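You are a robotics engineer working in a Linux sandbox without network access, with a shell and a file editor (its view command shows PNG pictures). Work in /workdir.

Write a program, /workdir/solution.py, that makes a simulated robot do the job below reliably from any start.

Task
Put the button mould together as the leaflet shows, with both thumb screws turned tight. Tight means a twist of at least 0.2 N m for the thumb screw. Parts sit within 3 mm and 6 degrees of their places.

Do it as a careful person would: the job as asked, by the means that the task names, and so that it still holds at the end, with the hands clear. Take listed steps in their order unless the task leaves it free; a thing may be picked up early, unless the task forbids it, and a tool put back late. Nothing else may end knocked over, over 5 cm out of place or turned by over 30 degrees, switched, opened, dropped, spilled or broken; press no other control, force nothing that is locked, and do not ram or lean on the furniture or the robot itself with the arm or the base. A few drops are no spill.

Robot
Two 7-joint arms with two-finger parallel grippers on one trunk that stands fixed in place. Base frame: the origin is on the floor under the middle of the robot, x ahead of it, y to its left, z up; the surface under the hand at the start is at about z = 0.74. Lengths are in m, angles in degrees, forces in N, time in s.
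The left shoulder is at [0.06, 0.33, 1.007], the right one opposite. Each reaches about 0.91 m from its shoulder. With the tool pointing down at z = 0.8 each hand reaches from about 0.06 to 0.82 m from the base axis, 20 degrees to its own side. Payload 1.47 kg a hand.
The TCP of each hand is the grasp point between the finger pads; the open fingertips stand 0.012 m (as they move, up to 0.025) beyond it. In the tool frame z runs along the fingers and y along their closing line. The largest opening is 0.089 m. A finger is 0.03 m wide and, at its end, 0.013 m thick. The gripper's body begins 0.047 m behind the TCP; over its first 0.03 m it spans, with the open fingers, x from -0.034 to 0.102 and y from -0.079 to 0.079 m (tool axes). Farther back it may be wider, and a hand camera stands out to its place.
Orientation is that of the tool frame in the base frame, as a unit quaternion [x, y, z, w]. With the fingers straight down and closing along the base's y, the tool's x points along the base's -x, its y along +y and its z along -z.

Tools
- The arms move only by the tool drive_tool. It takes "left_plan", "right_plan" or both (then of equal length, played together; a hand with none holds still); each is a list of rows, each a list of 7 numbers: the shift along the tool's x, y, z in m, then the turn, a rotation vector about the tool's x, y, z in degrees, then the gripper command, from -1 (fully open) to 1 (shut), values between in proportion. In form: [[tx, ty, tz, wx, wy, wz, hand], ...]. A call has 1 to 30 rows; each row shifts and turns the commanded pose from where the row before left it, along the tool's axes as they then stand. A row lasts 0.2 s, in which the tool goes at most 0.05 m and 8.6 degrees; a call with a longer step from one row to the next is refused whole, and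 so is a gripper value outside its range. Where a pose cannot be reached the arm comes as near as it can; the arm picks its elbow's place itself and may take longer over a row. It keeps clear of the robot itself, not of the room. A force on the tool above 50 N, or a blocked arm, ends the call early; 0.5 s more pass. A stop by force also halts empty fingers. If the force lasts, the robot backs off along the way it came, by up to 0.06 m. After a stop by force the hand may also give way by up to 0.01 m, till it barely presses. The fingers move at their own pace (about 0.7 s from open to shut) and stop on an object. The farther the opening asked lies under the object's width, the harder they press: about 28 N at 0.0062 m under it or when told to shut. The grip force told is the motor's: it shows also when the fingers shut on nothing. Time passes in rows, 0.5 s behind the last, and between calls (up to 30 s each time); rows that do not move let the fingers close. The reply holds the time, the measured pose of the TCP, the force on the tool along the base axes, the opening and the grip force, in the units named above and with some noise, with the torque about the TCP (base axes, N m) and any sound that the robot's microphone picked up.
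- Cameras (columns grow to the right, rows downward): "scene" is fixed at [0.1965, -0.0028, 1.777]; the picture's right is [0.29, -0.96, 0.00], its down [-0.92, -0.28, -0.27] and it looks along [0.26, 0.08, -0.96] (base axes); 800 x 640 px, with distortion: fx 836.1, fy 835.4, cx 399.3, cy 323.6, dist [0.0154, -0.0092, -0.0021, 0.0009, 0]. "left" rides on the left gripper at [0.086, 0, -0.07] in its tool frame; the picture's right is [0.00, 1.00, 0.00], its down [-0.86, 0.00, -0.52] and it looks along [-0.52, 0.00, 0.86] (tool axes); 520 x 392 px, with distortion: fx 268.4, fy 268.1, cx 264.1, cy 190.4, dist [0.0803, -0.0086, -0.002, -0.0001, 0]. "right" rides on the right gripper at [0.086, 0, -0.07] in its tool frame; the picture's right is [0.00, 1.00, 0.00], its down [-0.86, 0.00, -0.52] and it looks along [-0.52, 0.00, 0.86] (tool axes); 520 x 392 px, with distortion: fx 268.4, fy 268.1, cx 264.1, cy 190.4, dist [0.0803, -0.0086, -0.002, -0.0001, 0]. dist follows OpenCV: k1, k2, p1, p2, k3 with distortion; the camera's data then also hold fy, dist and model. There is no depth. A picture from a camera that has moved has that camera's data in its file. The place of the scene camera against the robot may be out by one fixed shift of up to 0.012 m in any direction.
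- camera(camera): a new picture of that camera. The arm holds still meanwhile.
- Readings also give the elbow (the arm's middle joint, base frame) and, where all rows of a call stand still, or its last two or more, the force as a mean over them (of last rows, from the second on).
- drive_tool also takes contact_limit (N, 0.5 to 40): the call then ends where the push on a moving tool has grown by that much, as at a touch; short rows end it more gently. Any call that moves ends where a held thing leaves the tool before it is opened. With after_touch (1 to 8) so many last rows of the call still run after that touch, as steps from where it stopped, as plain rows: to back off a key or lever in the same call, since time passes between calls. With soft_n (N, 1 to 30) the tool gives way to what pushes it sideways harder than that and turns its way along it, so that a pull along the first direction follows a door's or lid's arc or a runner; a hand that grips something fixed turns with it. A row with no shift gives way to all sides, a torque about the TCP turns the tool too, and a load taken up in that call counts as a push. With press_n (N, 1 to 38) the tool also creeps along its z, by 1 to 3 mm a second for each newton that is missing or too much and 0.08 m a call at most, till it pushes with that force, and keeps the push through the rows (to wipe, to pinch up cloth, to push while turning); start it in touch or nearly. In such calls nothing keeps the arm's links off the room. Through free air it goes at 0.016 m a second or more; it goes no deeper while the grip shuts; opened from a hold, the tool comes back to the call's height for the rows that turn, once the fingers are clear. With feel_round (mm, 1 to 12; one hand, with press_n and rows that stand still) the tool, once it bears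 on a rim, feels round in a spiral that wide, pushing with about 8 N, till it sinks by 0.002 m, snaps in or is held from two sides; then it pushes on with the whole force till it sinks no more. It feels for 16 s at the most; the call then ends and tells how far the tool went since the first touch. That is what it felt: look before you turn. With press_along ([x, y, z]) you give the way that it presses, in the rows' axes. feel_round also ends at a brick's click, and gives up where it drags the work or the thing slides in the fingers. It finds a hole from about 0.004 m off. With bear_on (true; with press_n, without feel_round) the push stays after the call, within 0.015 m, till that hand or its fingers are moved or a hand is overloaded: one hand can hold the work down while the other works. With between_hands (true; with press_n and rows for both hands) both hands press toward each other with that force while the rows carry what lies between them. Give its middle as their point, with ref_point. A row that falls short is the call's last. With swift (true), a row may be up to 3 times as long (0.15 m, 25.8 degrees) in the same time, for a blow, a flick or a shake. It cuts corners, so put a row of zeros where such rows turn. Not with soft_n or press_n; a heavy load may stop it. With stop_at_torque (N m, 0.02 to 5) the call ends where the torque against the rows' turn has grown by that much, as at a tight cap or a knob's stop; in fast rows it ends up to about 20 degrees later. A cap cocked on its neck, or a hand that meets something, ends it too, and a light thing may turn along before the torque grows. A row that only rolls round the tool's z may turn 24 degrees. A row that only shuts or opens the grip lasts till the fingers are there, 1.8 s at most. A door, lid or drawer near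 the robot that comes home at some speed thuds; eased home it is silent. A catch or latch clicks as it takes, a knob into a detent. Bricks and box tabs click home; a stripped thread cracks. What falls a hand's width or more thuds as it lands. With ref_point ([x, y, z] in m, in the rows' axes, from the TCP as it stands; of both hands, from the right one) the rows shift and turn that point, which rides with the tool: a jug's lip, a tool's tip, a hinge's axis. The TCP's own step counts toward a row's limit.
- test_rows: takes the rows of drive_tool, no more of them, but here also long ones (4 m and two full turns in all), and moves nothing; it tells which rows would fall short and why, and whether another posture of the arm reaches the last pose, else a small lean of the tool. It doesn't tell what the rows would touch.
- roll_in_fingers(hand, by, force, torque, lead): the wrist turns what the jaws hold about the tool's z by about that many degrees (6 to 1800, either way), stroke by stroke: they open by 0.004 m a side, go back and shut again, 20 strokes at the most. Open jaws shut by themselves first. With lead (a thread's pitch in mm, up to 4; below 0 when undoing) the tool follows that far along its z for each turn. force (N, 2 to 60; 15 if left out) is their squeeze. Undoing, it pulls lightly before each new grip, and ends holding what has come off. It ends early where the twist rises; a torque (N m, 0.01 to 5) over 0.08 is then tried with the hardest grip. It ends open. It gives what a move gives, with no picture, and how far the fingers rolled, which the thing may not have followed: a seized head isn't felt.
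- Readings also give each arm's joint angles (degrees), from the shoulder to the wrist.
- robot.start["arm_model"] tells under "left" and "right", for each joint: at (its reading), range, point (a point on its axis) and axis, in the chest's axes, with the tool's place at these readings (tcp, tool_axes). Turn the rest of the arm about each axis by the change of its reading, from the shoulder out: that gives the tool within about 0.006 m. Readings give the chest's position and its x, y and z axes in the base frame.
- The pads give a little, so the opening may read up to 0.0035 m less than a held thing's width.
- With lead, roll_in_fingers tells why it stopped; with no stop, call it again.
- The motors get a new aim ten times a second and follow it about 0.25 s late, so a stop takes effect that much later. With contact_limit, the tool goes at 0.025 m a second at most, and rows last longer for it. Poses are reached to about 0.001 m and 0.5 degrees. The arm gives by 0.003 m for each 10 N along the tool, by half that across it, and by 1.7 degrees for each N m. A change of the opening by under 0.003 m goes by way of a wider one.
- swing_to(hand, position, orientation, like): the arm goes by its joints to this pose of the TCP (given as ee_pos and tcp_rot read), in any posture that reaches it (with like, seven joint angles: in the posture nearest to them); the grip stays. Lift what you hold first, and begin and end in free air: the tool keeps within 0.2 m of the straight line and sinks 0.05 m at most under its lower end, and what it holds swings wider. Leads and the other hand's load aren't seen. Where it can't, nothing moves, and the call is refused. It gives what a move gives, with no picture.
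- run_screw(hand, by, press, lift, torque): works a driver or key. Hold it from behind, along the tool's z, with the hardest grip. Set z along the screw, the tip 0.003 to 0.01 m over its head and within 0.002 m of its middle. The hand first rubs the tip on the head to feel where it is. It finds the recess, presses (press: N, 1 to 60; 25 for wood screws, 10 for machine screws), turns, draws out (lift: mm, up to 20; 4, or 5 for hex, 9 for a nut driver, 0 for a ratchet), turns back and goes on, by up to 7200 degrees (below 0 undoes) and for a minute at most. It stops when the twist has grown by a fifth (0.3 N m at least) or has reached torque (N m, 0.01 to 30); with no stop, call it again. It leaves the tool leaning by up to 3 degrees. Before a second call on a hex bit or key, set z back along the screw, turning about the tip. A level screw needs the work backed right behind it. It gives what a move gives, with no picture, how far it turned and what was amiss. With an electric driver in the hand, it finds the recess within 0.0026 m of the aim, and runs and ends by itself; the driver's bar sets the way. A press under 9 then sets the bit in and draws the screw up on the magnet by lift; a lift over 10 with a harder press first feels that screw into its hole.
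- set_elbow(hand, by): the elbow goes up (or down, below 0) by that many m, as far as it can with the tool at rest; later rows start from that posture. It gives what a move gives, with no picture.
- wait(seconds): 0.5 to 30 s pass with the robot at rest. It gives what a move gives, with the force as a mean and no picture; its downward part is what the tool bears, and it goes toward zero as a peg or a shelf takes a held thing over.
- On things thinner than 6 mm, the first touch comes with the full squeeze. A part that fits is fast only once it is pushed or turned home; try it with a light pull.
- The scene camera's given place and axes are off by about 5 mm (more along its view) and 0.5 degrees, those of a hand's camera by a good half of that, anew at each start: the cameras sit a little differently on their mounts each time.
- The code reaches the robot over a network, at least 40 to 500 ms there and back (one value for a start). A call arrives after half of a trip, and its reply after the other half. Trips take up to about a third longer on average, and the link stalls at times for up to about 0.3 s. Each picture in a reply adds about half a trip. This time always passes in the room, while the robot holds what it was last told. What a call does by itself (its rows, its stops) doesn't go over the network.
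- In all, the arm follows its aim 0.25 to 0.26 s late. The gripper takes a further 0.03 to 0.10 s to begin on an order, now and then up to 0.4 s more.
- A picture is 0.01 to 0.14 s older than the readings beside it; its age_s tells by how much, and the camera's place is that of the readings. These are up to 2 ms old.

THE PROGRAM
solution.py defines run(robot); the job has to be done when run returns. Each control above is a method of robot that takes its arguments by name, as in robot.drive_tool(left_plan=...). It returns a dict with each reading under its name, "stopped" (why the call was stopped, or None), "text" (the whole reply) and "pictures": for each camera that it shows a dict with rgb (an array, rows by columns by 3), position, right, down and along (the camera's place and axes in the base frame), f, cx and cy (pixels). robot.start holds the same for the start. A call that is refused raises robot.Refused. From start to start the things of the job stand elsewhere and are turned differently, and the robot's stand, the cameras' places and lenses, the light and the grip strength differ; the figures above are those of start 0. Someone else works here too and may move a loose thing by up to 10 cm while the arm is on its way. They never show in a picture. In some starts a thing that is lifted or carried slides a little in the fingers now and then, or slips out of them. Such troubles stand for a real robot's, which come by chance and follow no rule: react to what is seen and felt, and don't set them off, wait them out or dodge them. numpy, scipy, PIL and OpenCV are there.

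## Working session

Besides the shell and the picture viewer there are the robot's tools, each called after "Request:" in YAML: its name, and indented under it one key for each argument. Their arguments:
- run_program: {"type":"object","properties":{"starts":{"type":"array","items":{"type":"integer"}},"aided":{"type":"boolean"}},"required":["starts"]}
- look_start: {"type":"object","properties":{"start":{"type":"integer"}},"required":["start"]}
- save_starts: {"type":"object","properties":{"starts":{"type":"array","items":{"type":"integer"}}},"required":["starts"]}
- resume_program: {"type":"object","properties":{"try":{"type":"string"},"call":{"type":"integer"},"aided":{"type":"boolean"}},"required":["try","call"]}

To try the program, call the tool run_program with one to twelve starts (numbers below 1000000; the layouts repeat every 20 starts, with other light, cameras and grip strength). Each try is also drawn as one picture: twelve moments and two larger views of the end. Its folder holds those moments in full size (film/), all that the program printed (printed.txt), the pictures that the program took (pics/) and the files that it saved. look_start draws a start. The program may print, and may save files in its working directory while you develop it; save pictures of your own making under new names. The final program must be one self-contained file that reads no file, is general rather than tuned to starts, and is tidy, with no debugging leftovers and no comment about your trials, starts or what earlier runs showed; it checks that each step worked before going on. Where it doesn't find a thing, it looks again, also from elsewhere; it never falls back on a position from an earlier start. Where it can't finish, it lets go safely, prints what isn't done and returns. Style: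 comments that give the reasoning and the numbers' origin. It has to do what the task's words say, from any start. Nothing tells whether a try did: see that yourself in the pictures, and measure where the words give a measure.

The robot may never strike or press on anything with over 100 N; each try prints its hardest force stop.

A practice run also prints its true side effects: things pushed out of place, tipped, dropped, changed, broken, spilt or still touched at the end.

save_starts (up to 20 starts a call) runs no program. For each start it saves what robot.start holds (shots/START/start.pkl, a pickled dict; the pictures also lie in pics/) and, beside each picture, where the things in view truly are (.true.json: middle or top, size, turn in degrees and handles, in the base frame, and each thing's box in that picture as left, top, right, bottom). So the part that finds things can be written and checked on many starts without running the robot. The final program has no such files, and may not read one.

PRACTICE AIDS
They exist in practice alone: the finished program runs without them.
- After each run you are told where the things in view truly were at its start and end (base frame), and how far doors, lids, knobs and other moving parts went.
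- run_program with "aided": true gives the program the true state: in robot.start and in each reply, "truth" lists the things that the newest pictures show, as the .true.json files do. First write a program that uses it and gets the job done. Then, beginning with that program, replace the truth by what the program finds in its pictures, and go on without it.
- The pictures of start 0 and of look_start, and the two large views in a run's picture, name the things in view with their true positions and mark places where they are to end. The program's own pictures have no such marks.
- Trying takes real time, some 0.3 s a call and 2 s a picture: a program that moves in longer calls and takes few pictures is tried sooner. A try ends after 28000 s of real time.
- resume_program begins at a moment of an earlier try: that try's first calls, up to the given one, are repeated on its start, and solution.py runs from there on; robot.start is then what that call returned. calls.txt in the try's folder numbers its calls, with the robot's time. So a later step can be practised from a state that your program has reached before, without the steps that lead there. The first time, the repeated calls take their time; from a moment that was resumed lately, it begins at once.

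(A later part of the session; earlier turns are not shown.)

View /workdir/tmp/leaf.png

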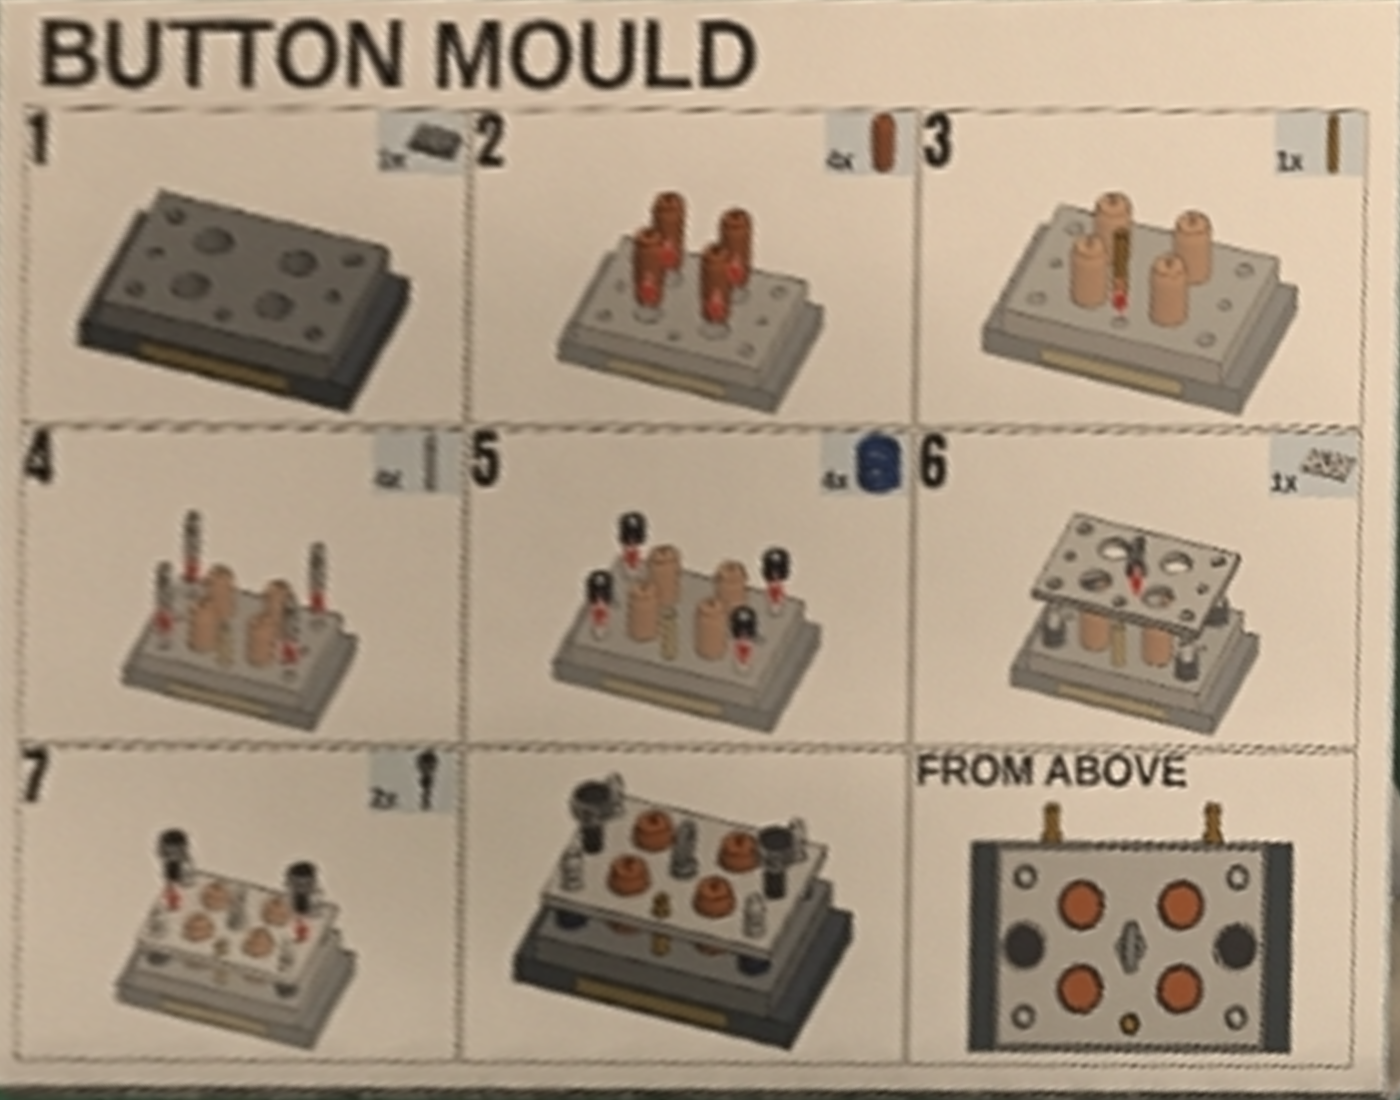

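View /workdir/tmp/z5.png

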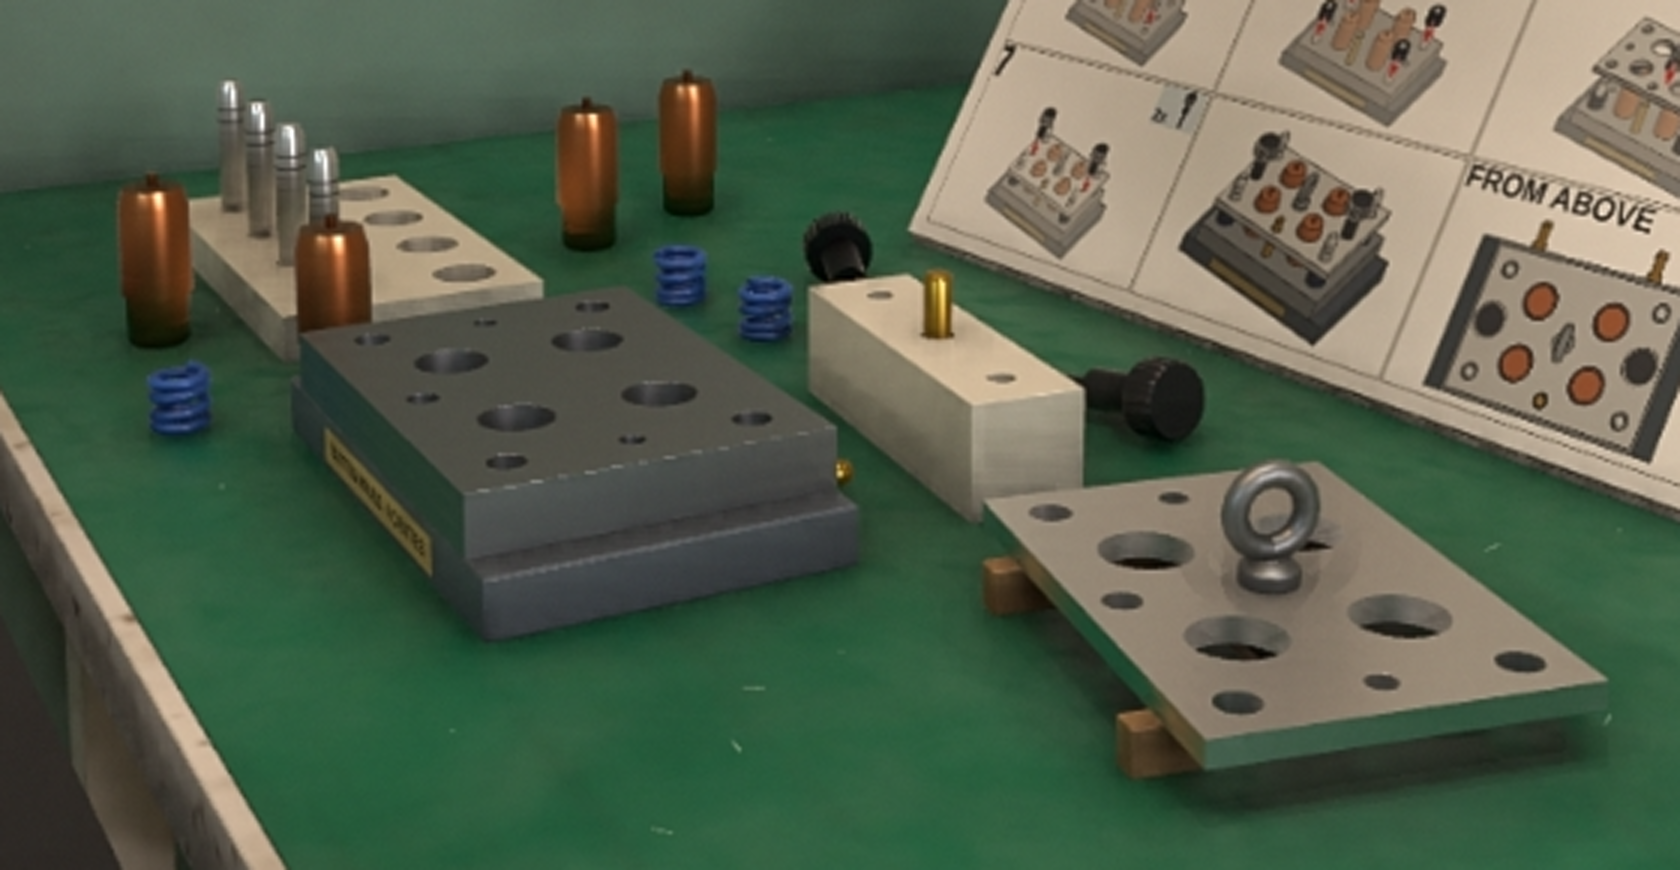

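```bash
cd /workdir; cat > solution.py <<'E'
import numpy as np, pickle, time
from scipy.spatial.transform import Rotation as Rot
LOG=[]
def pose(r,h): return np.array(r[h+'_ee_pos']), Rot.from_quat(r[h+'_tcp_rot'])
def down(yaw=0,pitch=0): return Rot.from_euler('z',yaw,degrees=True)*Rot.from_quat([0,1,0,0])*Rot.from_euler('y',pitch,degrees=True)
def rows(p0,R0,p1,R1,g,step=0.04,turn=8):
    rv=(R0.inv()*R1).as_rotvec()
    n=int(max(1,np.ceil(np.linalg.norm(p1-p0)/step),np.ceil(np.degrees(np.linalg.norm(rv))/turn)))
    out=[]
    for i in range(n):
        R=R0*Rot.from_rotvec(rv*i/n)
        out.append([*R.inv().apply((p1-p0)/n).tolist(),*np.degrees(rv/n).tolist(),g])
    return out
def run(robot):
    r=robot.start
    print(r.keys()); print(r.get('truth'))
    print([m for m in dir(robot) if not m.startswith('_')])
    def go(h,p,R,g=-1):
        nonlocal r
        t=time.time()
        r=robot.drive_tool(**{h+'_plan':rows(*pose(r,h),np.array(p),R,g)})
        print('go',h,p,'real',round(time.time()-t,2),list(r['pictures']), r[h+'_ee_pos'],np.round((R.inv()*pose(r,h)[1]).as_rotvec(degrees=True),2),r['time'],r[h+'_joint angles'],r[h+'_elbow'])
        LOG.append(dict(r))
    def cam(h):
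        nonlocal r
        t=time.time()
        r=robot.camera(camera=h); LOG.append(dict(r))
        print('cam',round(time.time()-t,2),r['time'],r.get(h+'_ee_pos'))
    go('right',[0.46,0,0.95],down(0)); print(r['text']); cam('right'); print(r['text']); print(r.keys())
    go('right',[0.46,0,0.85],down(0)); cam('right')
    go('right',[0.46,0,0.85],down(0,-25)); cam('right')
    go('right',[0.44,0.02,0.87],down(60)); cam('right')
    go('right',[0.44,-0.02,0.87],down(-60)); cam('right')
    go('right',[0.46,-0.31,0.87],down(0)); cam('right')
    go('right',[0.63,-0.18,0.80],down(0)); cam('right')
    go('left',[0.46,0.27,0.88],down(0)); cam('left')
    go('left',[0.565,0.304,0.85],down(0)); cam('left')
    go('left',[0.565,0.304,0.85],down(0),1); cam('left'); cam('scene')
    print(robot.test_rows(right_plan=[[0,0,-0.2,0,0,0,-1],[0,0,0,0,90,0,-1],[0,0,0,0,0,180,-1],[0,0,1,0,0,0,-1]]))
    pickle.dump(LOG,open('log.pkl','wb'))
E
```

```text
(no output)
```

Request:
run_program:
  starts: [0]
  aided: true

```text
start 0: the program crashed; ended at 2 s after 2 calls; force stops 0; side effects: none; picture: runs/002_start0/film.png
truly, at the start (base frame, m): guide pillar middle [0.437, 0.333, 0.778], turned 88.0 degrees; copper core middle [0.345, 0.411, 0.773], turned 32.0 degrees; die spring middle [0.567, 0.367, 0.751], turned -17.0 degrees; guide pillar middle [0.436, 0.286, 0.778], turned 88.0 degrees; copper core middle [0.476, 0.418, 0.773], turned 136.0 degrees; die spring middle [0.341, 0.059, 0.751], turned -76.0 degrees; guide pillar middle [0.434, 0.239, 0.778], turned 88.0 degrees; copper core middle [0.565, 0.304, 0.773], turned 81.0 degrees; die spring middle [0.573, 0.195, 0.751], turned -153.0 degrees; guide pillar middle [0.433, 0.192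, 0.778], turned 88.0 degrees; copper core middle [0.54, 0.133, 0.773], turned 44.0 degrees; die spring middle [0.328, 0.281, 0.751], turned 146.0 degrees; brass locating pin middle [0.569, 0.005, 0.771], turned 85.0 degrees; stripper plate middle [0.432, -0.311, 0.777], turned -118.0 degrees; thumb screw middle [0.353, 0.189, 0.75], turned -53.0 degrees; thumb screw middle [0.605, -0.181, 0.75], turned 10.0 degrees
truly, at the end (base frame, m): guide pillar middle [0.437, 0.333, 0.778], turned 88.0 degrees; copper core middle [0.345, 0.411, 0.773], turned 32.0 degrees; die spring middle [0.567, 0.367, 0.751], turned -17.0 degrees; guide pillar middle [0.436, 0.286, 0.778], turned 88.0 degrees; copper core middle [0.476, 0.418, 0.773], turned 136.0 degrees; die spring middle [0.341, 0.059, 0.751], turned -76.0 degrees; guide pillar middle [0.434, 0.239, 0.778], turned 88.0 degrees; copper core middle [0.565, 0.304, 0.773], turned 81.0 degrees; die spring middle [0.573, 0.195, 0.751], turned -153.0 degrees; guide pillar middle [0.433, 0.192, 0.778], turned 88.0 degrees; copper core middle [0.54, 0.133, 0.773], turned 44.0 degrees; die spring middle [0.328, 0.281, 0.751], turned 146.0 degrees; brass locating pin middle [0.569, 0.005, 0.771], turned 85.0 degrees; stripper plate middle [0.432, -0.311, 0.777], turned -118.0 degrees; thumb screw middle [0.353, 0.189, 0.75], turned -53.0 degrees; thumb screw middle [0.605, -0.181, 0.75], turned 10.0 degrees
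 0.076], 'yaw': 88.0, 'tilt': 0, 'foot_top_z': [0.74, 0.816]}, {'name': 'copper core', 'centre': [0.54, 0.133, 0.773], 'size': [0.027, 0.027, 0.067], 'yaw': 44.0, 'tilt': 0, 'foot_top_z': [0.74, 0.807]}, {'name': 'die spring', 'centre': [0.328, 0.281, 0.751], 'size': [0.022, 0.021, 0.022], 'yaw': 146.0, 'tilt': 0, 'foot_top_z': [0.74, 0.762]}, {'name': 'brass locating pin', 'centre': [0.569, 0.005, 0.771], 'size': [0.01, 0.01, 0.062], 'yaw': 85.0, 'tilt': 0, 'foot_top_z': [0.74, 0.802]}, {'name': 'stripper plate', 'centre': [0.432, -0.311, 0.777], 'size': [0.164, 0.112, 0.045], 'yaw': -118.0, 'tilt': 0, 'foot_top_z': [0.754, 0.799]}, {'name': 'thumb screw', 'centre': [0.353, 0.189, 0.75], 'size': [0.028, 0.028, 0.08], 'yaw': -53.0, 'tilt': 81, 'foot_top_z': [0.73, 0.77]}, {'name': 'thumb screw', 'centre': [0.605, -0.181, 0.75], 'size': [0.028, 0.028, 0.08], 'yaw': 10.0, 'tilt': 81, 'foot_top_z': [0.73, 0.77]}]
['Refused', 'start']
go right [0.46, 0, 0.95] real 1.25 [] [0.4603, -0.0004, 0.9467] [ 0.11  0.   -0.11] 1.5 [30.6, 10.4, 9.5, 107.7, -2.0, 62.1, -139.1] [0.1449, -0.2696, 1.2862]
time: 1.5
left_ee_pos: [0.4876, 0.3692, 1.0045]
left_tcp_rot: [0.0, 1.0, 0.0, 0.0]
left_force: [0.1, 0.0, -0.2]
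left_ft_torque: [0.0, 0.0, 0.01]
left_opening: 0.0889
left_gripper_force: 0.0
left_joint angles: [-51.8, -12.5, 42.9, 120.3, 9.1, 69.2, 167.2]
left_elbow: [0.071, 0.2886, 1.302]
right_ee_pos: [0.4603, -0.0004, 0.9467]
right_tcp_rot: [-0.001, 1.0, -0.001, 0.0]
right_force: [-0.3, -0.7, 0.3]
right_ft_torque: [0.01, 0.0, 0.0]
right_opening: 0.0887
right_gripper_force: 0.1
right_joint angles: [30.6, 10.4, 9.5, 107.7, -2.0, 62.1, -139.1]
right_elbow: [0.1449, -0.2696, 1.2862]
right joints allow a turn about the tool's z of: [320.0, -40.0]
chest position: [-0.0001, 0.0001, 1.0071]
chest axes: [[1.0, 0.0, 0.0], [0.0, 1.0, 0.0], [0.0, 0.0, 1.0]]
Traceback (most recent call last):
  File "solution.py", line 29, in run
    go('right',[0.46,0,0.95],down(0)); print(r['text']); cam('right'); print(r['text']); print(r.keys())
                                                         ~~~^^^^^^^^^
  File "solution.py", line 28, in cam
    print('cam',round(time.time()-t,2),r['time'],r.get(h+'_ee_pos'))
                                       ~^^^^^^^^
KeyError: 'time'
```

```bash
cd /workdir; python3 - <<'E'
s=open('solution.py').read()
s=s.replace("""        r=robot.camera(camera=h); LOG.append(dict(r))
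        print('cam',round(time.time()-t,2),r['time'],r.get(h+'_ee_pos'))""","""        w=robot.wait(seconds=0.5); r=w; LOG.append(dict(w))
        c=robot.camera(camera=h); LOG.append(dict(c))
        print('cam',round(time.time()-t,2),c.keys(),c['text'],w['time'],w.get(h+'_ee_pos'),w.get(h+'_tcp_rot'),c['pictures'][h]['position'])""")
s=s.replace("print(r.keys()); print(r.get('truth'))","")
open('solution.py','w').write(s)
E
ls runs/*; cat runs/002_start0/calls.txt
```

```text
calls.txt
film
film.png
pics
printed.txt
solution.py
1 1.5 s drive_tool
2 1.7 s camera
```

Request:
run_program:
  starts: [0]
  aided: true

```text
start 0: the program ran to its end; ended at 39 s after 33 calls; force stops 0; side effects: none; picture: runs/003_start0/film.png
truly, at the start (base frame, m): guide pillar middle [0.437, 0.333, 0.778], turned 88.0 degrees; copper core middle [0.345, 0.411, 0.773], turned 32.0 degrees; die spring middle [0.567, 0.367, 0.751], turned -17.0 degrees; guide pillar middle [0.436, 0.286, 0.778], turned 88.0 degrees; copper core middle [0.476, 0.418, 0.773], turned 136.0 degrees; die spring middle [0.341, 0.059, 0.751], turned -76.0 degrees; guide pillar middle [0.434, 0.239, 0.778], turned 88.0 degrees; copper core middle [0.565, 0.304, 0.773], turned 81.0 degrees; die spring middle [0.573, 0.195, 0.751], turned -153.0 degrees; guide pillar middle [0.433, 0.192, 0.778], turned 88.0 degrees; copper core middle [0.54, 0.133, 0.773], turned 44.0 degrees; die spring middle [0.328, 0.281, 0.751], turned 146.0 degrees; brass locating pin middle [0.569, 0.005, 0.771], turned 85.0 degrees; stripper plate middle [0.432, -0.311, 0.777], turned -118.0 degrees; thumb screw middle [0.353, 0.189, 0.75], turned -53.0 degrees; thumb screw middle [0.605, -0.181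, 0.75], turned 10.0 degrees
truly, at the end (base frame, m): die spring middle [0.567, 0.367, 0.751], turned -17.0 degrees; guide pillar middle [0.436, 0.286, 0.778], turned 88.0 degrees; copper core middle [0.476, 0.418, 0.773], turned 136.0 degrees; die spring middle [0.341, 0.059, 0.751], turned -76.0 degrees; guide pillar middle [0.434, 0.239, 0.778], turned 88.0 degrees; copper core middle [0.565, 0.304, 0.773], turned 81.0 degrees; die spring middle [0.573, 0.195, 0.751], turned -153.0 degrees; guide pillar middle [0.433, 0.192, 0.778], turned 88.0 degrees; copper core middle [0.54, 0.133, 0.773], turned 44.0 degrees; die spring middle [0.328, 0.281, 0.751], turned 146.0 degrees; brass locating pin middle [0.569, 0.005, 0.771], turned 85.0 degrees; stripper plate middle [0.432, -0.311, 0.777], turned -118.0 degrees; thumb screw middle [0.353, 0.189, 0.75], turned -53.0 degrees; thumb screw middle [0.605, -0.181, 0.75], turned 10.0 degrees; parts block middle [0.463, 0.262, 0.749], turned -92.0 degrees; parts block middle [0.569, 0.005, 0.76], turned -95.0 degrees
 arm reaches the last pose)', 'right hand would fall short': 'row 2, 3, 4 (row 2: the arm is stretched; short by 0.002 m and 70.0 degrees; another posture of the arm reaches the last pose)', 'truth': [{'name': 'die spring', 'centre': [0.567, 0.367, 0.751], 'size': [0.022, 0.021, 0.022], 'yaw': -17.0, 'tilt': 0, 'foot_top_z': [0.74, 0.762]}, {'name': 'guide pillar', 'centre': [0.436, 0.286, 0.778], 'size': [0.012, 0.012, 0.076], 'yaw': 88.0, 'tilt': 0, 'foot_top_z': [0.74, 0.816]}, {'name': 'copper core', 'centre': [0.476, 0.418, 0.773], 'size': [0.027, 0.027, 0.067], 'yaw': 136.0, 'tilt': 0, 'foot_top_z': [0.74, 0.807]}, {'name': 'die spring', 'centre': [0.341, 0.059, 0.751], 'size': [0.022, 0.021, 0.022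], 'yaw': -76.0, 'tilt': 0, 'foot_top_z': [0.74, 0.762]}, {'name': 'guide pillar', 'centre': [0.434, 0.239, 0.778], 'size': [0.012, 0.012, 0.076], 'yaw': 88.0, 'tilt': 0, 'foot_top_z': [0.74, 0.816]}, {'name': 'copper core', 'centre': [0.565, 0.304, 0.773], 'size': [0.027, 0.027, 0.067], 'yaw': 81.0, 'tilt': 0, 'foot_top_z': [0.74, 0.807]}, {'name': 'die spring', 'centre': [0.573, 0.195, 0.751], 'size': [0.022, 0.021, 0.022], 'yaw': -153.0, 'tilt': 0, 'foot_top_z': [0.74, 0.762]}, {'name': 'guide pillar', 'centre': [0.433, 0.192, 0.778], 'size': [0.012, 0.012, 0.076], 'yaw': 88.0, 'tilt': 0, 'foot_top_z': [0.74, 0.816]}, {'name': 'copper core', 'centre': [0.54, 0.133, 0.773], 'size': [0.027, 0.027, 0.067], 'yaw': 44.0, 'tilt': 0, 'foot_top_z': [0.74, 0.807]}, {'name': 'die spring', 'centre': [0.328, 0.281, 0.751], 'size': [0.022, 0.021, 0.022], 'yaw': 146.0, 'tilt': 0, 'foot_top_z': [0.74, 0.762]}, {'name': 'brass locating pin', 'centre': [0.569, 0.005, 0.771], 'size': [0.01, 0.01, 0.062], 'yaw': 85.0, 'tilt': 0, 'foot_top_z': [0.74, 0.802]}, {'name': 'stripper plate', 'centre': [0.432, -0.311, 0.777], 'size': [0.164, 0.112, 0.045], 'yaw': -118.0, 'tilt': 0, 'foot_top_z': [0.754, 0.799]}, {'name': 'thumb screw', 'centre': [0.353, 0.189, 0.75], 'size': [0.028, 0.028, 0.08], 'yaw': -53.0, 'tilt': 81, 'foot_top_z': [0.73, 0.77]}, {'name': 'thumb screw', 'centre': [0.605, -0.181, 0.75], 'size': [0.028, 0.028, 0.08], 'yaw': 10.0, 'tilt': 81, 'foot_top_z': [0.73, 0.77]}, {'name': 'parts block', 'centre': [0.463, 0.262, 0.749], 'size': [0.19, 0.104, 0.018], 'yaw': -92.0, 'tilt': 0, 'foot_top_z': [0.74, 0.758]}, {'name': 'parts block', 'centre': [0.569, 0.005, 0.76], 'size': [0.14, 0.04, 0.04], 'yaw': -95.0, 'tilt': 0, 'foot_top_z': [0.74, 0.78]}], 'pictures': {}}
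```

```bash
cd /workdir; ls runs/003_start0 runs/003_start0/pics; cut -c1-700 runs/003_start0/printed.txt | grep -v "^left\|^right\|^chest"
cat > mont.py <<'E'
import cv2,numpy as np,sys,glob
def mont(files,out,cols=3,s=1.0):
    ims=[cv2.imread(f) if isinstance(f,str) else f for f in files]
    h=max(i.shape[0] for i in ims); w=max(i.shape[1] for i in ims)
    rows=(len(ims)+cols-1)//cols
    M=np.zeros((rows*h,cols*w,3),np.uint8)
    for k,i in enumerate(ims):
        i=i.copy()
        if isinstance(files[k],str): cv2.putText(i,files[k].split('/')[-1],(3,14),0,0.5,(0,255,255),1)
        M[k//cols*h:k//cols*h+i.shape[0],k%cols*w:k%cols*w+i.shape[1]]=i
    cv2.imwrite(out,cv2.resize(M,None,fx=s,fy=s,interpolation=cv2.INTER_CUBIC if s>1 else cv2.INTER_AREA))
if __name__=='__main__':
    mont(sys.argv[3:],'tmp/m.png',int(sys.argv[1]),float(sys.argv[2]))
E
python3 mont.py 3 1 $(ls runs/003_start0/pics/*{left,right}.png | grep -v /000_)
```

```text
runs/003_start0:
calls.txt
film
film.png
log.pkl
pics
printed.txt
solution.py

runs/003_start0/pics:
000_left.json
000_left.png
000_right.json
000_right.png
000_scene.json
000_scene.png
003_right.json
003_right.png
007_right.json
007_right.png
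010_right.json
010_right.png
014_right.json
014_right.png
018_right.json
018_right.png
022_right.json
022_right.png
026_right.json
026_right.png
029_left.json
029_left.png
033_left.json
033_left.png
036_left.json
036_left.png
038_scene.json
038_scene.png
['Refused', 'start']
go right [0.46, 0, 0.95] real 1.44 [] [0.4596, -0.0008, 0.9467] [ 0.11  0.11 -0.11] 1.6 [30.6, 10.3, 9.6, 107.9, -2.0, 62.1, -139.2] [0.1449, -0.2696, 1.2862]
time: 1.6
cam 2.15 dict_keys(['stopped', 'text', 'taken', 'truth', 'pictures']) taken 2.9 [0.4596, -0.0009, 0.9469] [0.0, 1.0, 0.0, 0.0] [3.7390e-01 6.0000e-04 1.0166e+00]
time: 2.9
dict_keys(['stopped', 'text', 'time', 'left_ee_pos', 'left_tcp_rot', 'left_force', 'left_mean force', 'left_ft_torque', 'left_opening', 'left_gripper_force', 'left_joint angles', 'left_elbow', 'right_ee_pos', 'right_tcp_rot', 'right_force', 'right_mean force', 'right_ft_torque', 'right_opening', 'right_gripper_force', 'right_joint angles', 'right_elbow', 'chest position', 'chest axes', 'truth', 'pictures'])
go right [0.46, 0, 0.85] real 1.1 [] [0.4597, 0.0005, 0.8525] [ 0.    0.   -0.11] 4.5 [30.4, 17.4, 9.7, 114.9, -3.9, 48.0, -137.7] [0.1735, -0.2515, 1.274]
cam 2.58 dict_keys(['stopped', 'text', 'taken', 'truth', 'pictures']) taken 5.7 [0.4594, -0.0, 0.8523] [0.0, 1.0, 0.0, 0.0] [0.3736 0.0014 0.9219]
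go right [0.46, 0, 0.85] real 1.39 [] [0.4603, -0.0004, 0.8498] [-0.09  0.04  0.14] 7.6 [41.6, 10.6, 0.6, 130.7, -41.4, 25.4, -102.0] [0.1401, -0.2633, 1.2861]
cam 2.12 dict_keys(['stopped', 'text', 'taken', 'truth', 'pictures']) taken 8.8 [0.4604, -0.0001, 0.85] [0.001, 0.976, 0.0, 0.216] [0.3534 0.0018 0.8768]
go right [0.44, 0.02, 0.87] real 2.21 [] [0.4392, 0.0222, 0.8709] [ 0.26  0.02 -0.16] 11.6 [-12.5, 29.4, 62.1, 112.8, -31.6, 56.7, -175.4] [0.2314, -0.3221, 1.2499]
cam 2.82 dict_keys(['stopped', 'text', 'taken', 'truth', 'pictures']) taken 12.9 [0.44, 0.0215, 0.8703] [-0.5, 0.866, -0.002, 0.0] [ 0.3969 -0.0512  0.9401]
go right [0.44, -0.02, 0.87] real 3.06 [] [0.4418, -0.0215, 0.8715] [0.11 0.2  0.1 ] 17.1 [-2.5, 14.5, 43.2, 120.1, -12.7, 49.9, -71.8] [0.1719, -0.2986, 1.2815]
cam 3.04 dict_keys(['stopped', 'text', 'taken', 'truth', 'pictures']) taken 18.3 [0.442, -0.0214, 0.8716] [0.499, 0.866, 0.0, -0.002] [0.3994 0.0545 0.9413]
go right [0.46, -0.31, 0.87] real 2.99 [] [0.4567, -0.3093, 0.868] [ 0.11 -0.34 -0.11] 22.3 [-90.5, 43.9, 99.4, 137.0, -50.2, 63.2, -139.3] [0.1101, -0.529, 1.2261]
cam 3.03 dict_keys(['stopped', 'text', 'taken', 'truth', 'pictures']) taken 23.4 [0.4567, -0.3091, 0.8681] [-0.001, 1.0, -0.001, 0.003] [ 0.3705 -0.3076  0.9372]
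go right [0.63, -0.18, 0.8] real 1.91 [] [0.6329, -0.1825, 0.7989] [-0.11  0.34 -0.11] 26.5 [-32.2, 57.1, 63.2, 93.5, -55.0, 65.9, -134.6] [0.3051, -0.4264, 1.1481]
cam 3.02 dict_keys(['stopped', 'text', 'taken', 'truth', 'pictures']) taken 27.7 [0.6329, -0.1823, 0.8002] [-0.001, 1.0, 0.001, -0.003] [ 0.5474 -0.1809  0.8701]
go left [0.46, 0.27, 0.88] real 1.52 [] [0.4607, 0.2731, 0.8806] [ 0.    0.11 -0.11] 29.8 [-59.5, -13.4, 66.5, 137.7, 16.3, 48.9, 175.6] [0.0772, 0.2657, 1.297]
cam 2.24 dict_keys(['stopped', 'text', 'taken', 'truth', 'pictures']) taken 31.0 [0.4609, 0.2731, 0.8809] [0.0, 1.0, 0.0, 0.0] [0.3744 0.273  0.9507]
go left [0.565, 0.304, 0.85] real 1.13 [] [0.5665, 0.302, 0.8496] [0.   0.23 0.  ] 32.6 [-120.4, -30.5, 118.0, 115.9, 33.7, 54.0, 159.7] [0.1866, 0.2041, 1.2471]
cam 2.92 dict_keys(['stopped', 'text', 'taken', 'truth', 'pictures']) taken 33.9 [0.5661, 0.3016, 0.8495] [0.0, 1.0, 0.0, 0.0] [0.4797 0.3017 0.9194]
go left [0.565, 0.304, 0.85] real 1.16 [] [0.5643, 0.3036, 0.8493] [0. 0. 0.] 35.6 [-119.9, -30.2, 117.5, 116.6, 33.8, 53.5, 159.5] [0.1841, 0.2094, 1.248]
cam 2.51 dict_keys(['stopped', 'text', 'taken', 'truth', 'pictures']) taken 36.8 [0.5643, 0.3036, 0.8493] [0.0, 1.0, 0.0, 0.0] [0.478  0.3039 0.9191]
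cam 3.5 dict_keys(['stopped', 'text', 'taken', 'truth', 'pictures']) taken 38.3 None None [ 0.1965 -0.0028  1.777 ]
{'stopped': None, 'text': 'right hand would fall short: row 2, 3, 4 (row 2: the arm is stretched; short by 0.002 m and 70.0 degrees; another posture of the arm reaches the last pose)', 'right hand would fall short': 'row 2, 3, 4 (row 2: the arm is stretched; short by 0.002 m and 70.0 degrees; another posture of the arm reaches the last pose)', 'truth': [{'name': 'die spring', 'centre': [0.567, 0.367, 0.751], 'size': [0.022, 0.021, 0.022], 'yaw': -17.0, 'tilt': 0, 'foot_top_z': [0.74, 0.762]}, {'name': 'guide pillar', 'centre': [0.436, 0.286, 0.778], 'size': [0.012, 0.012, 0.076], 'yaw': 88.0, 'tilt': 0, 'foot_top_z': [0.74, 0.816]}, {'name': 'copper core', 'centre': [0.476, 0.418, 0.773], 's
```

View /workdir/tmp/m.png

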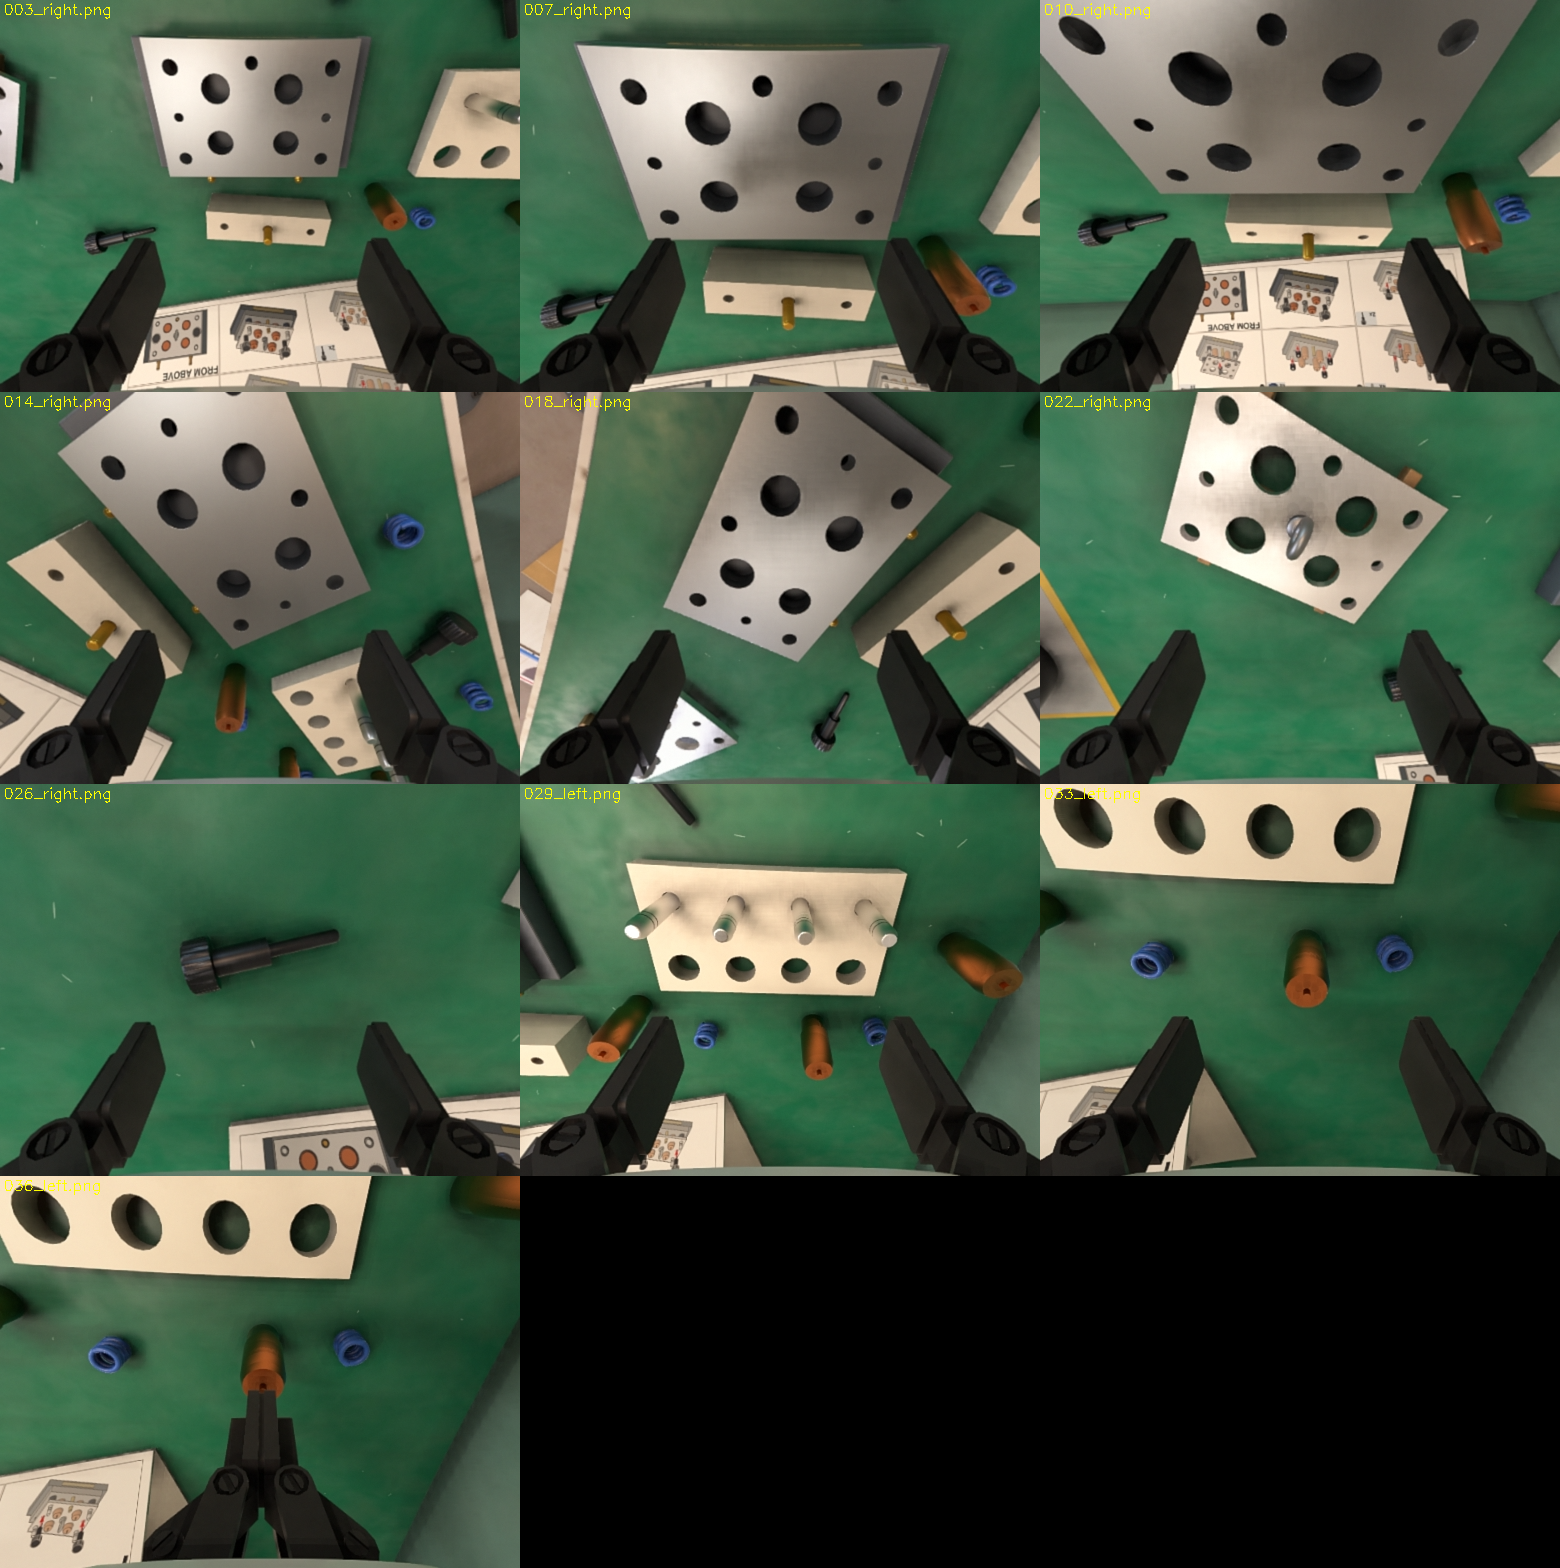

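```bash
cd /workdir; cat > geo0.py <<'E'
import numpy as np, cv2, pickle
from scipy.spatial.transform import Rotation as Rot
from scipy.optimize import least_squares
from scipy.ndimage import map_coordinates, gaussian_filter
class Cam:
    def __init__(s,p,corr=np.zeros(6)):
        s.p=p; s.rgb=p['rgb']
        R=np.array([p['right'],p['down'],p['along']]).T
        u,_,v=np.linalg.svd(R); R=u@v
        s.pos=np.array(p['position'])+R@corr[:3]; s.R=R@Rot.from_rotvec(corr[3:]).as_matrix()
    def proj(s,P):
        q=(np.asarray(P)-s.pos)@s.R; x=q[...,0]/q[...,2]; y=q[...,1]/q[...,2]
        k1,k2,p1,p2,k3=s.p['dist']; r2=x*x+y*y; d=1+r2*(k1+r2*(k2+r2*k3))
        return np.stack([s.p['f']*(x*d+2*p1*x*y+p2*(r2+2*x*x))+s.p['cx'],s.p['fy']*(y*d+p1*(r2+2*y*y)+2*p2*x*y)+s.p['cy']],-1)
    def ortho(s,c,z,half,res):
        g=np.arange(-half,half,res); X,Y=np.meshgrid(g,g,indexing='ij')
        uv=s.proj(np.stack([c[0]-X,c[1]-Y,np.full_like(X,z)],-1)).astype(np.float32)
        return cv2.remap(s.rgb,uv[...,0],uv[...,1],cv2.INTER_CUBIC)
L=pickle.load(open('runs/003_start0/log.pkl','rb'))
pics=[(list(r['pictures'])[0],list(r['pictures'].values())[0]) for r in L if r['pictures']]
if __name__=='__main__':
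    from mont import mont
    ims=[Cam(p).ortho([0.45,0],0.784,0.11,0.0004)[...,::-1] for _,p in pics[:5]]
    ims.append(Cam(pics[5][1]).ortho([0.432,-0.311],0.762,0.11,0.0004)[...,::-1])
    mont(ims,'tmp/m.png',3)
E
python3 geo0.py; python3 - <<'E'
import pickle,numpy as np
for i in range(0,20,3):
    d=pickle.load(open(f'/workdir/shots/{i}/start.pkl','rb'))
    for h in ['left','right']:
        p=d['pictures'][h]; print(i,h,p['f'],p['fy'],p['cx'],p['cy'],p['dist'],np.round(p['position']-d[h+'_ee_pos'],4),p['right'],p['along'],d[h+'_tcp_rot'],d[h+'_joint angles'])
E
```

```text
0 left 268.4 268.1 264.1 190.4 [ 0.0803 -0.0086 -0.002  -0.0001  0.    ] [-0.0861  0.      0.0699] [ 6.0e-04  1.0e+00 -1.2e-03] [ 0.5185 -0.0013 -0.8551] [0.0, 1.0, 0.0, 0.0] [-51.8, -12.5, 42.9, 120.2, 9.1, 69.2, 167.2]
0 right 268.4 268.1 264.1 190.4 [ 0.0803 -0.0086 -0.002  -0.0001  0.    ] [-0.0855  0.0014  0.0696] [ 4.e-04  1.e+00 -1.e-03] [ 0.5178 -0.0011 -0.8555] [0.0, 1.0, 0.0, 0.0] [26.3, -3.1, 5.2, 106.9, 0.3, 76.3, -148.6]
3 left 268.4 268.1 264.1 190.4 [ 0.0803 -0.0086 -0.002  -0.0001  0.    ] [-0.0864 -0.0002  0.0699] [-1.1e-03  1.0e+00 -8.0e-04] [ 5.176e-01 -2.000e-04 -8.556e-01] [0.0, 1.0, 0.0, 0.0] [-63.0, -40.6, 38.1, 123.0, 23.7, 90.9, 148.2]
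3 right 268.4 268.1 264.1 190.4 [ 0.0803 -0.0086 -0.002  -0.0001  0.    ] [-0.0861 -0.0012  0.0696] [-1.1e-03  1.0e+00 -7.0e-04] [ 0.5176  0.     -0.8557] [0.0, 1.0, 0.0, 0.0] [15.0, 14.1, 22.9, 95.1, -5.7, 71.9, -140.9]
6 left 268.4 268.1 264.1 190.4 [ 0.0803 -0.0086 -0.002  -0.0001  0.    ] [-0.0864 -0.0001  0.07  ] [-1.e-04  1.e+00 -1.e-03] [ 5.166e-01 -8.000e-04 -8.563e-01] [0.0, 1.0, 0.0, 0.0] [-47.7, -30.9, 31.4, 119.0, 15.6, 88.2, 159.4]
6 right 268.4 268.1 264.1 190.4 [ 0.0803 -0.0086 -0.002  -0.0001  0.    ] [-0.0878 -0.0001  0.0696] [-4.e-04  1.e+00 -4.e-04] [ 5.168e-01 -2.000e-04 -8.562e-01] [0.0, 1.0, 0.0, 0.0] [14.3, 16.5, 24.7, 93.7, -7.2, 71.3, -139.5]
9 left 268.4 268.1 264.1 190.4 [ 0.0803 -0.0086 -0.002  -0.0001  0.    ] [-0.0861  0.      0.0699] [ 0.0017  1.     -0.0017] [ 0.5149 -0.0023 -0.8573] [0.0, 1.0, 0.0, 0.0] [-57.4, -16.5, 34.9, 121.8, 9.8, 72.2, 153.3]
9 right 268.4 268.1 264.1 190.4 [ 0.0803 -0.0086 -0.002  -0.0001  0.    ] [-0.0863 -0.001   0.0697] [ 0.0017  1.     -0.0019] [ 0.5154 -0.0025 -0.857 ] [0.0, 1.0, 0.0, 0.0] [25.4, 6.5, 13.5, 94.9, -1.5, 78.8, -140.8]
12 left 268.4 268.1 264.1 190.4 [ 0.0803 -0.0086 -0.002  -0.0001  0.    ] [-0.0861  0.0003  0.0699] [9.e-04 1.e+00 7.e-04] [ 5.155e-01  1.000e-04 -8.568e-01] [0.0, 1.0, 0.0, 0.0] [-67.7, -29.8, 41.6, 114.8, 19.3, 88.5, 149.4]
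12 right 268.4 268.1 264.1 190.4 [ 0.0803 -0.0086 -0.002  -0.0001  0.    ] [-0.0846  0.0005  0.0693] [6.e-04 1.e+00 6.e-04] [ 5.156e-01  2.000e-04 -8.568e-01] [0.0, 1.0, 0.0, 0.0] [27.0, 4.0, 9.7, 103.1, -0.7, 73.0, -143.1]
15 left 268.4 268.1 264.1 190.4 [ 0.0803 -0.0086 -0.002  -0.0001  0.    ] [-0.0864 -0.0001  0.0697] [-0.0014  1.     -0.0011] [ 5.182e-01 -2.000e-04 -8.553e-01] [0.0, 1.0, 0.0, 0.0] [-70.6, -20.8, 58.6, 110.3, 17.9, 81.3, 163.5]
15 right 268.4 268.1 264.1 190.4 [ 0.0803 -0.0086 -0.002  -0.0001  0.    ] [-0.0876 -0.0009  0.0693] [-1.6e-03  1.0e+00 -8.0e-04] [ 5.179e-01  1.000e-04 -8.555e-01] [0.0, 1.0, 0.0, 0.0] [27.3, -1.6, 5.2, 107.9, 0.2, 73.7, -147.5]
18 left 268.4 268.1 264.1 190.4 [ 0.0803 -0.0086 -0.002  -0.0001  0.    ] [-0.0865 -0.0002  0.0698] [-0.0014  1.     -0.    ] [ 5.170e-01  6.000e-04 -8.559e-01] [0.0, 1.0, 0.0, 0.0] [-59.3, -37.7, 41.6, 125.5, 24.1, 85.1, 153.6]
18 right 268.4 268.1 264.1 190.4 [ 0.0803 -0.0086 -0.002  -0.0001  0.    ] [-0.0878 -0.0006  0.0695] [-1.4e-03  1.0e+00  1.0e-04] [ 5.17e-01  8.00e-04 -8.56e-01] [0.0, 1.0, 0.0, 0.0] [27.8, 4.4, 9.0, 104.7, -0.7, 71.0, -143.0]
```

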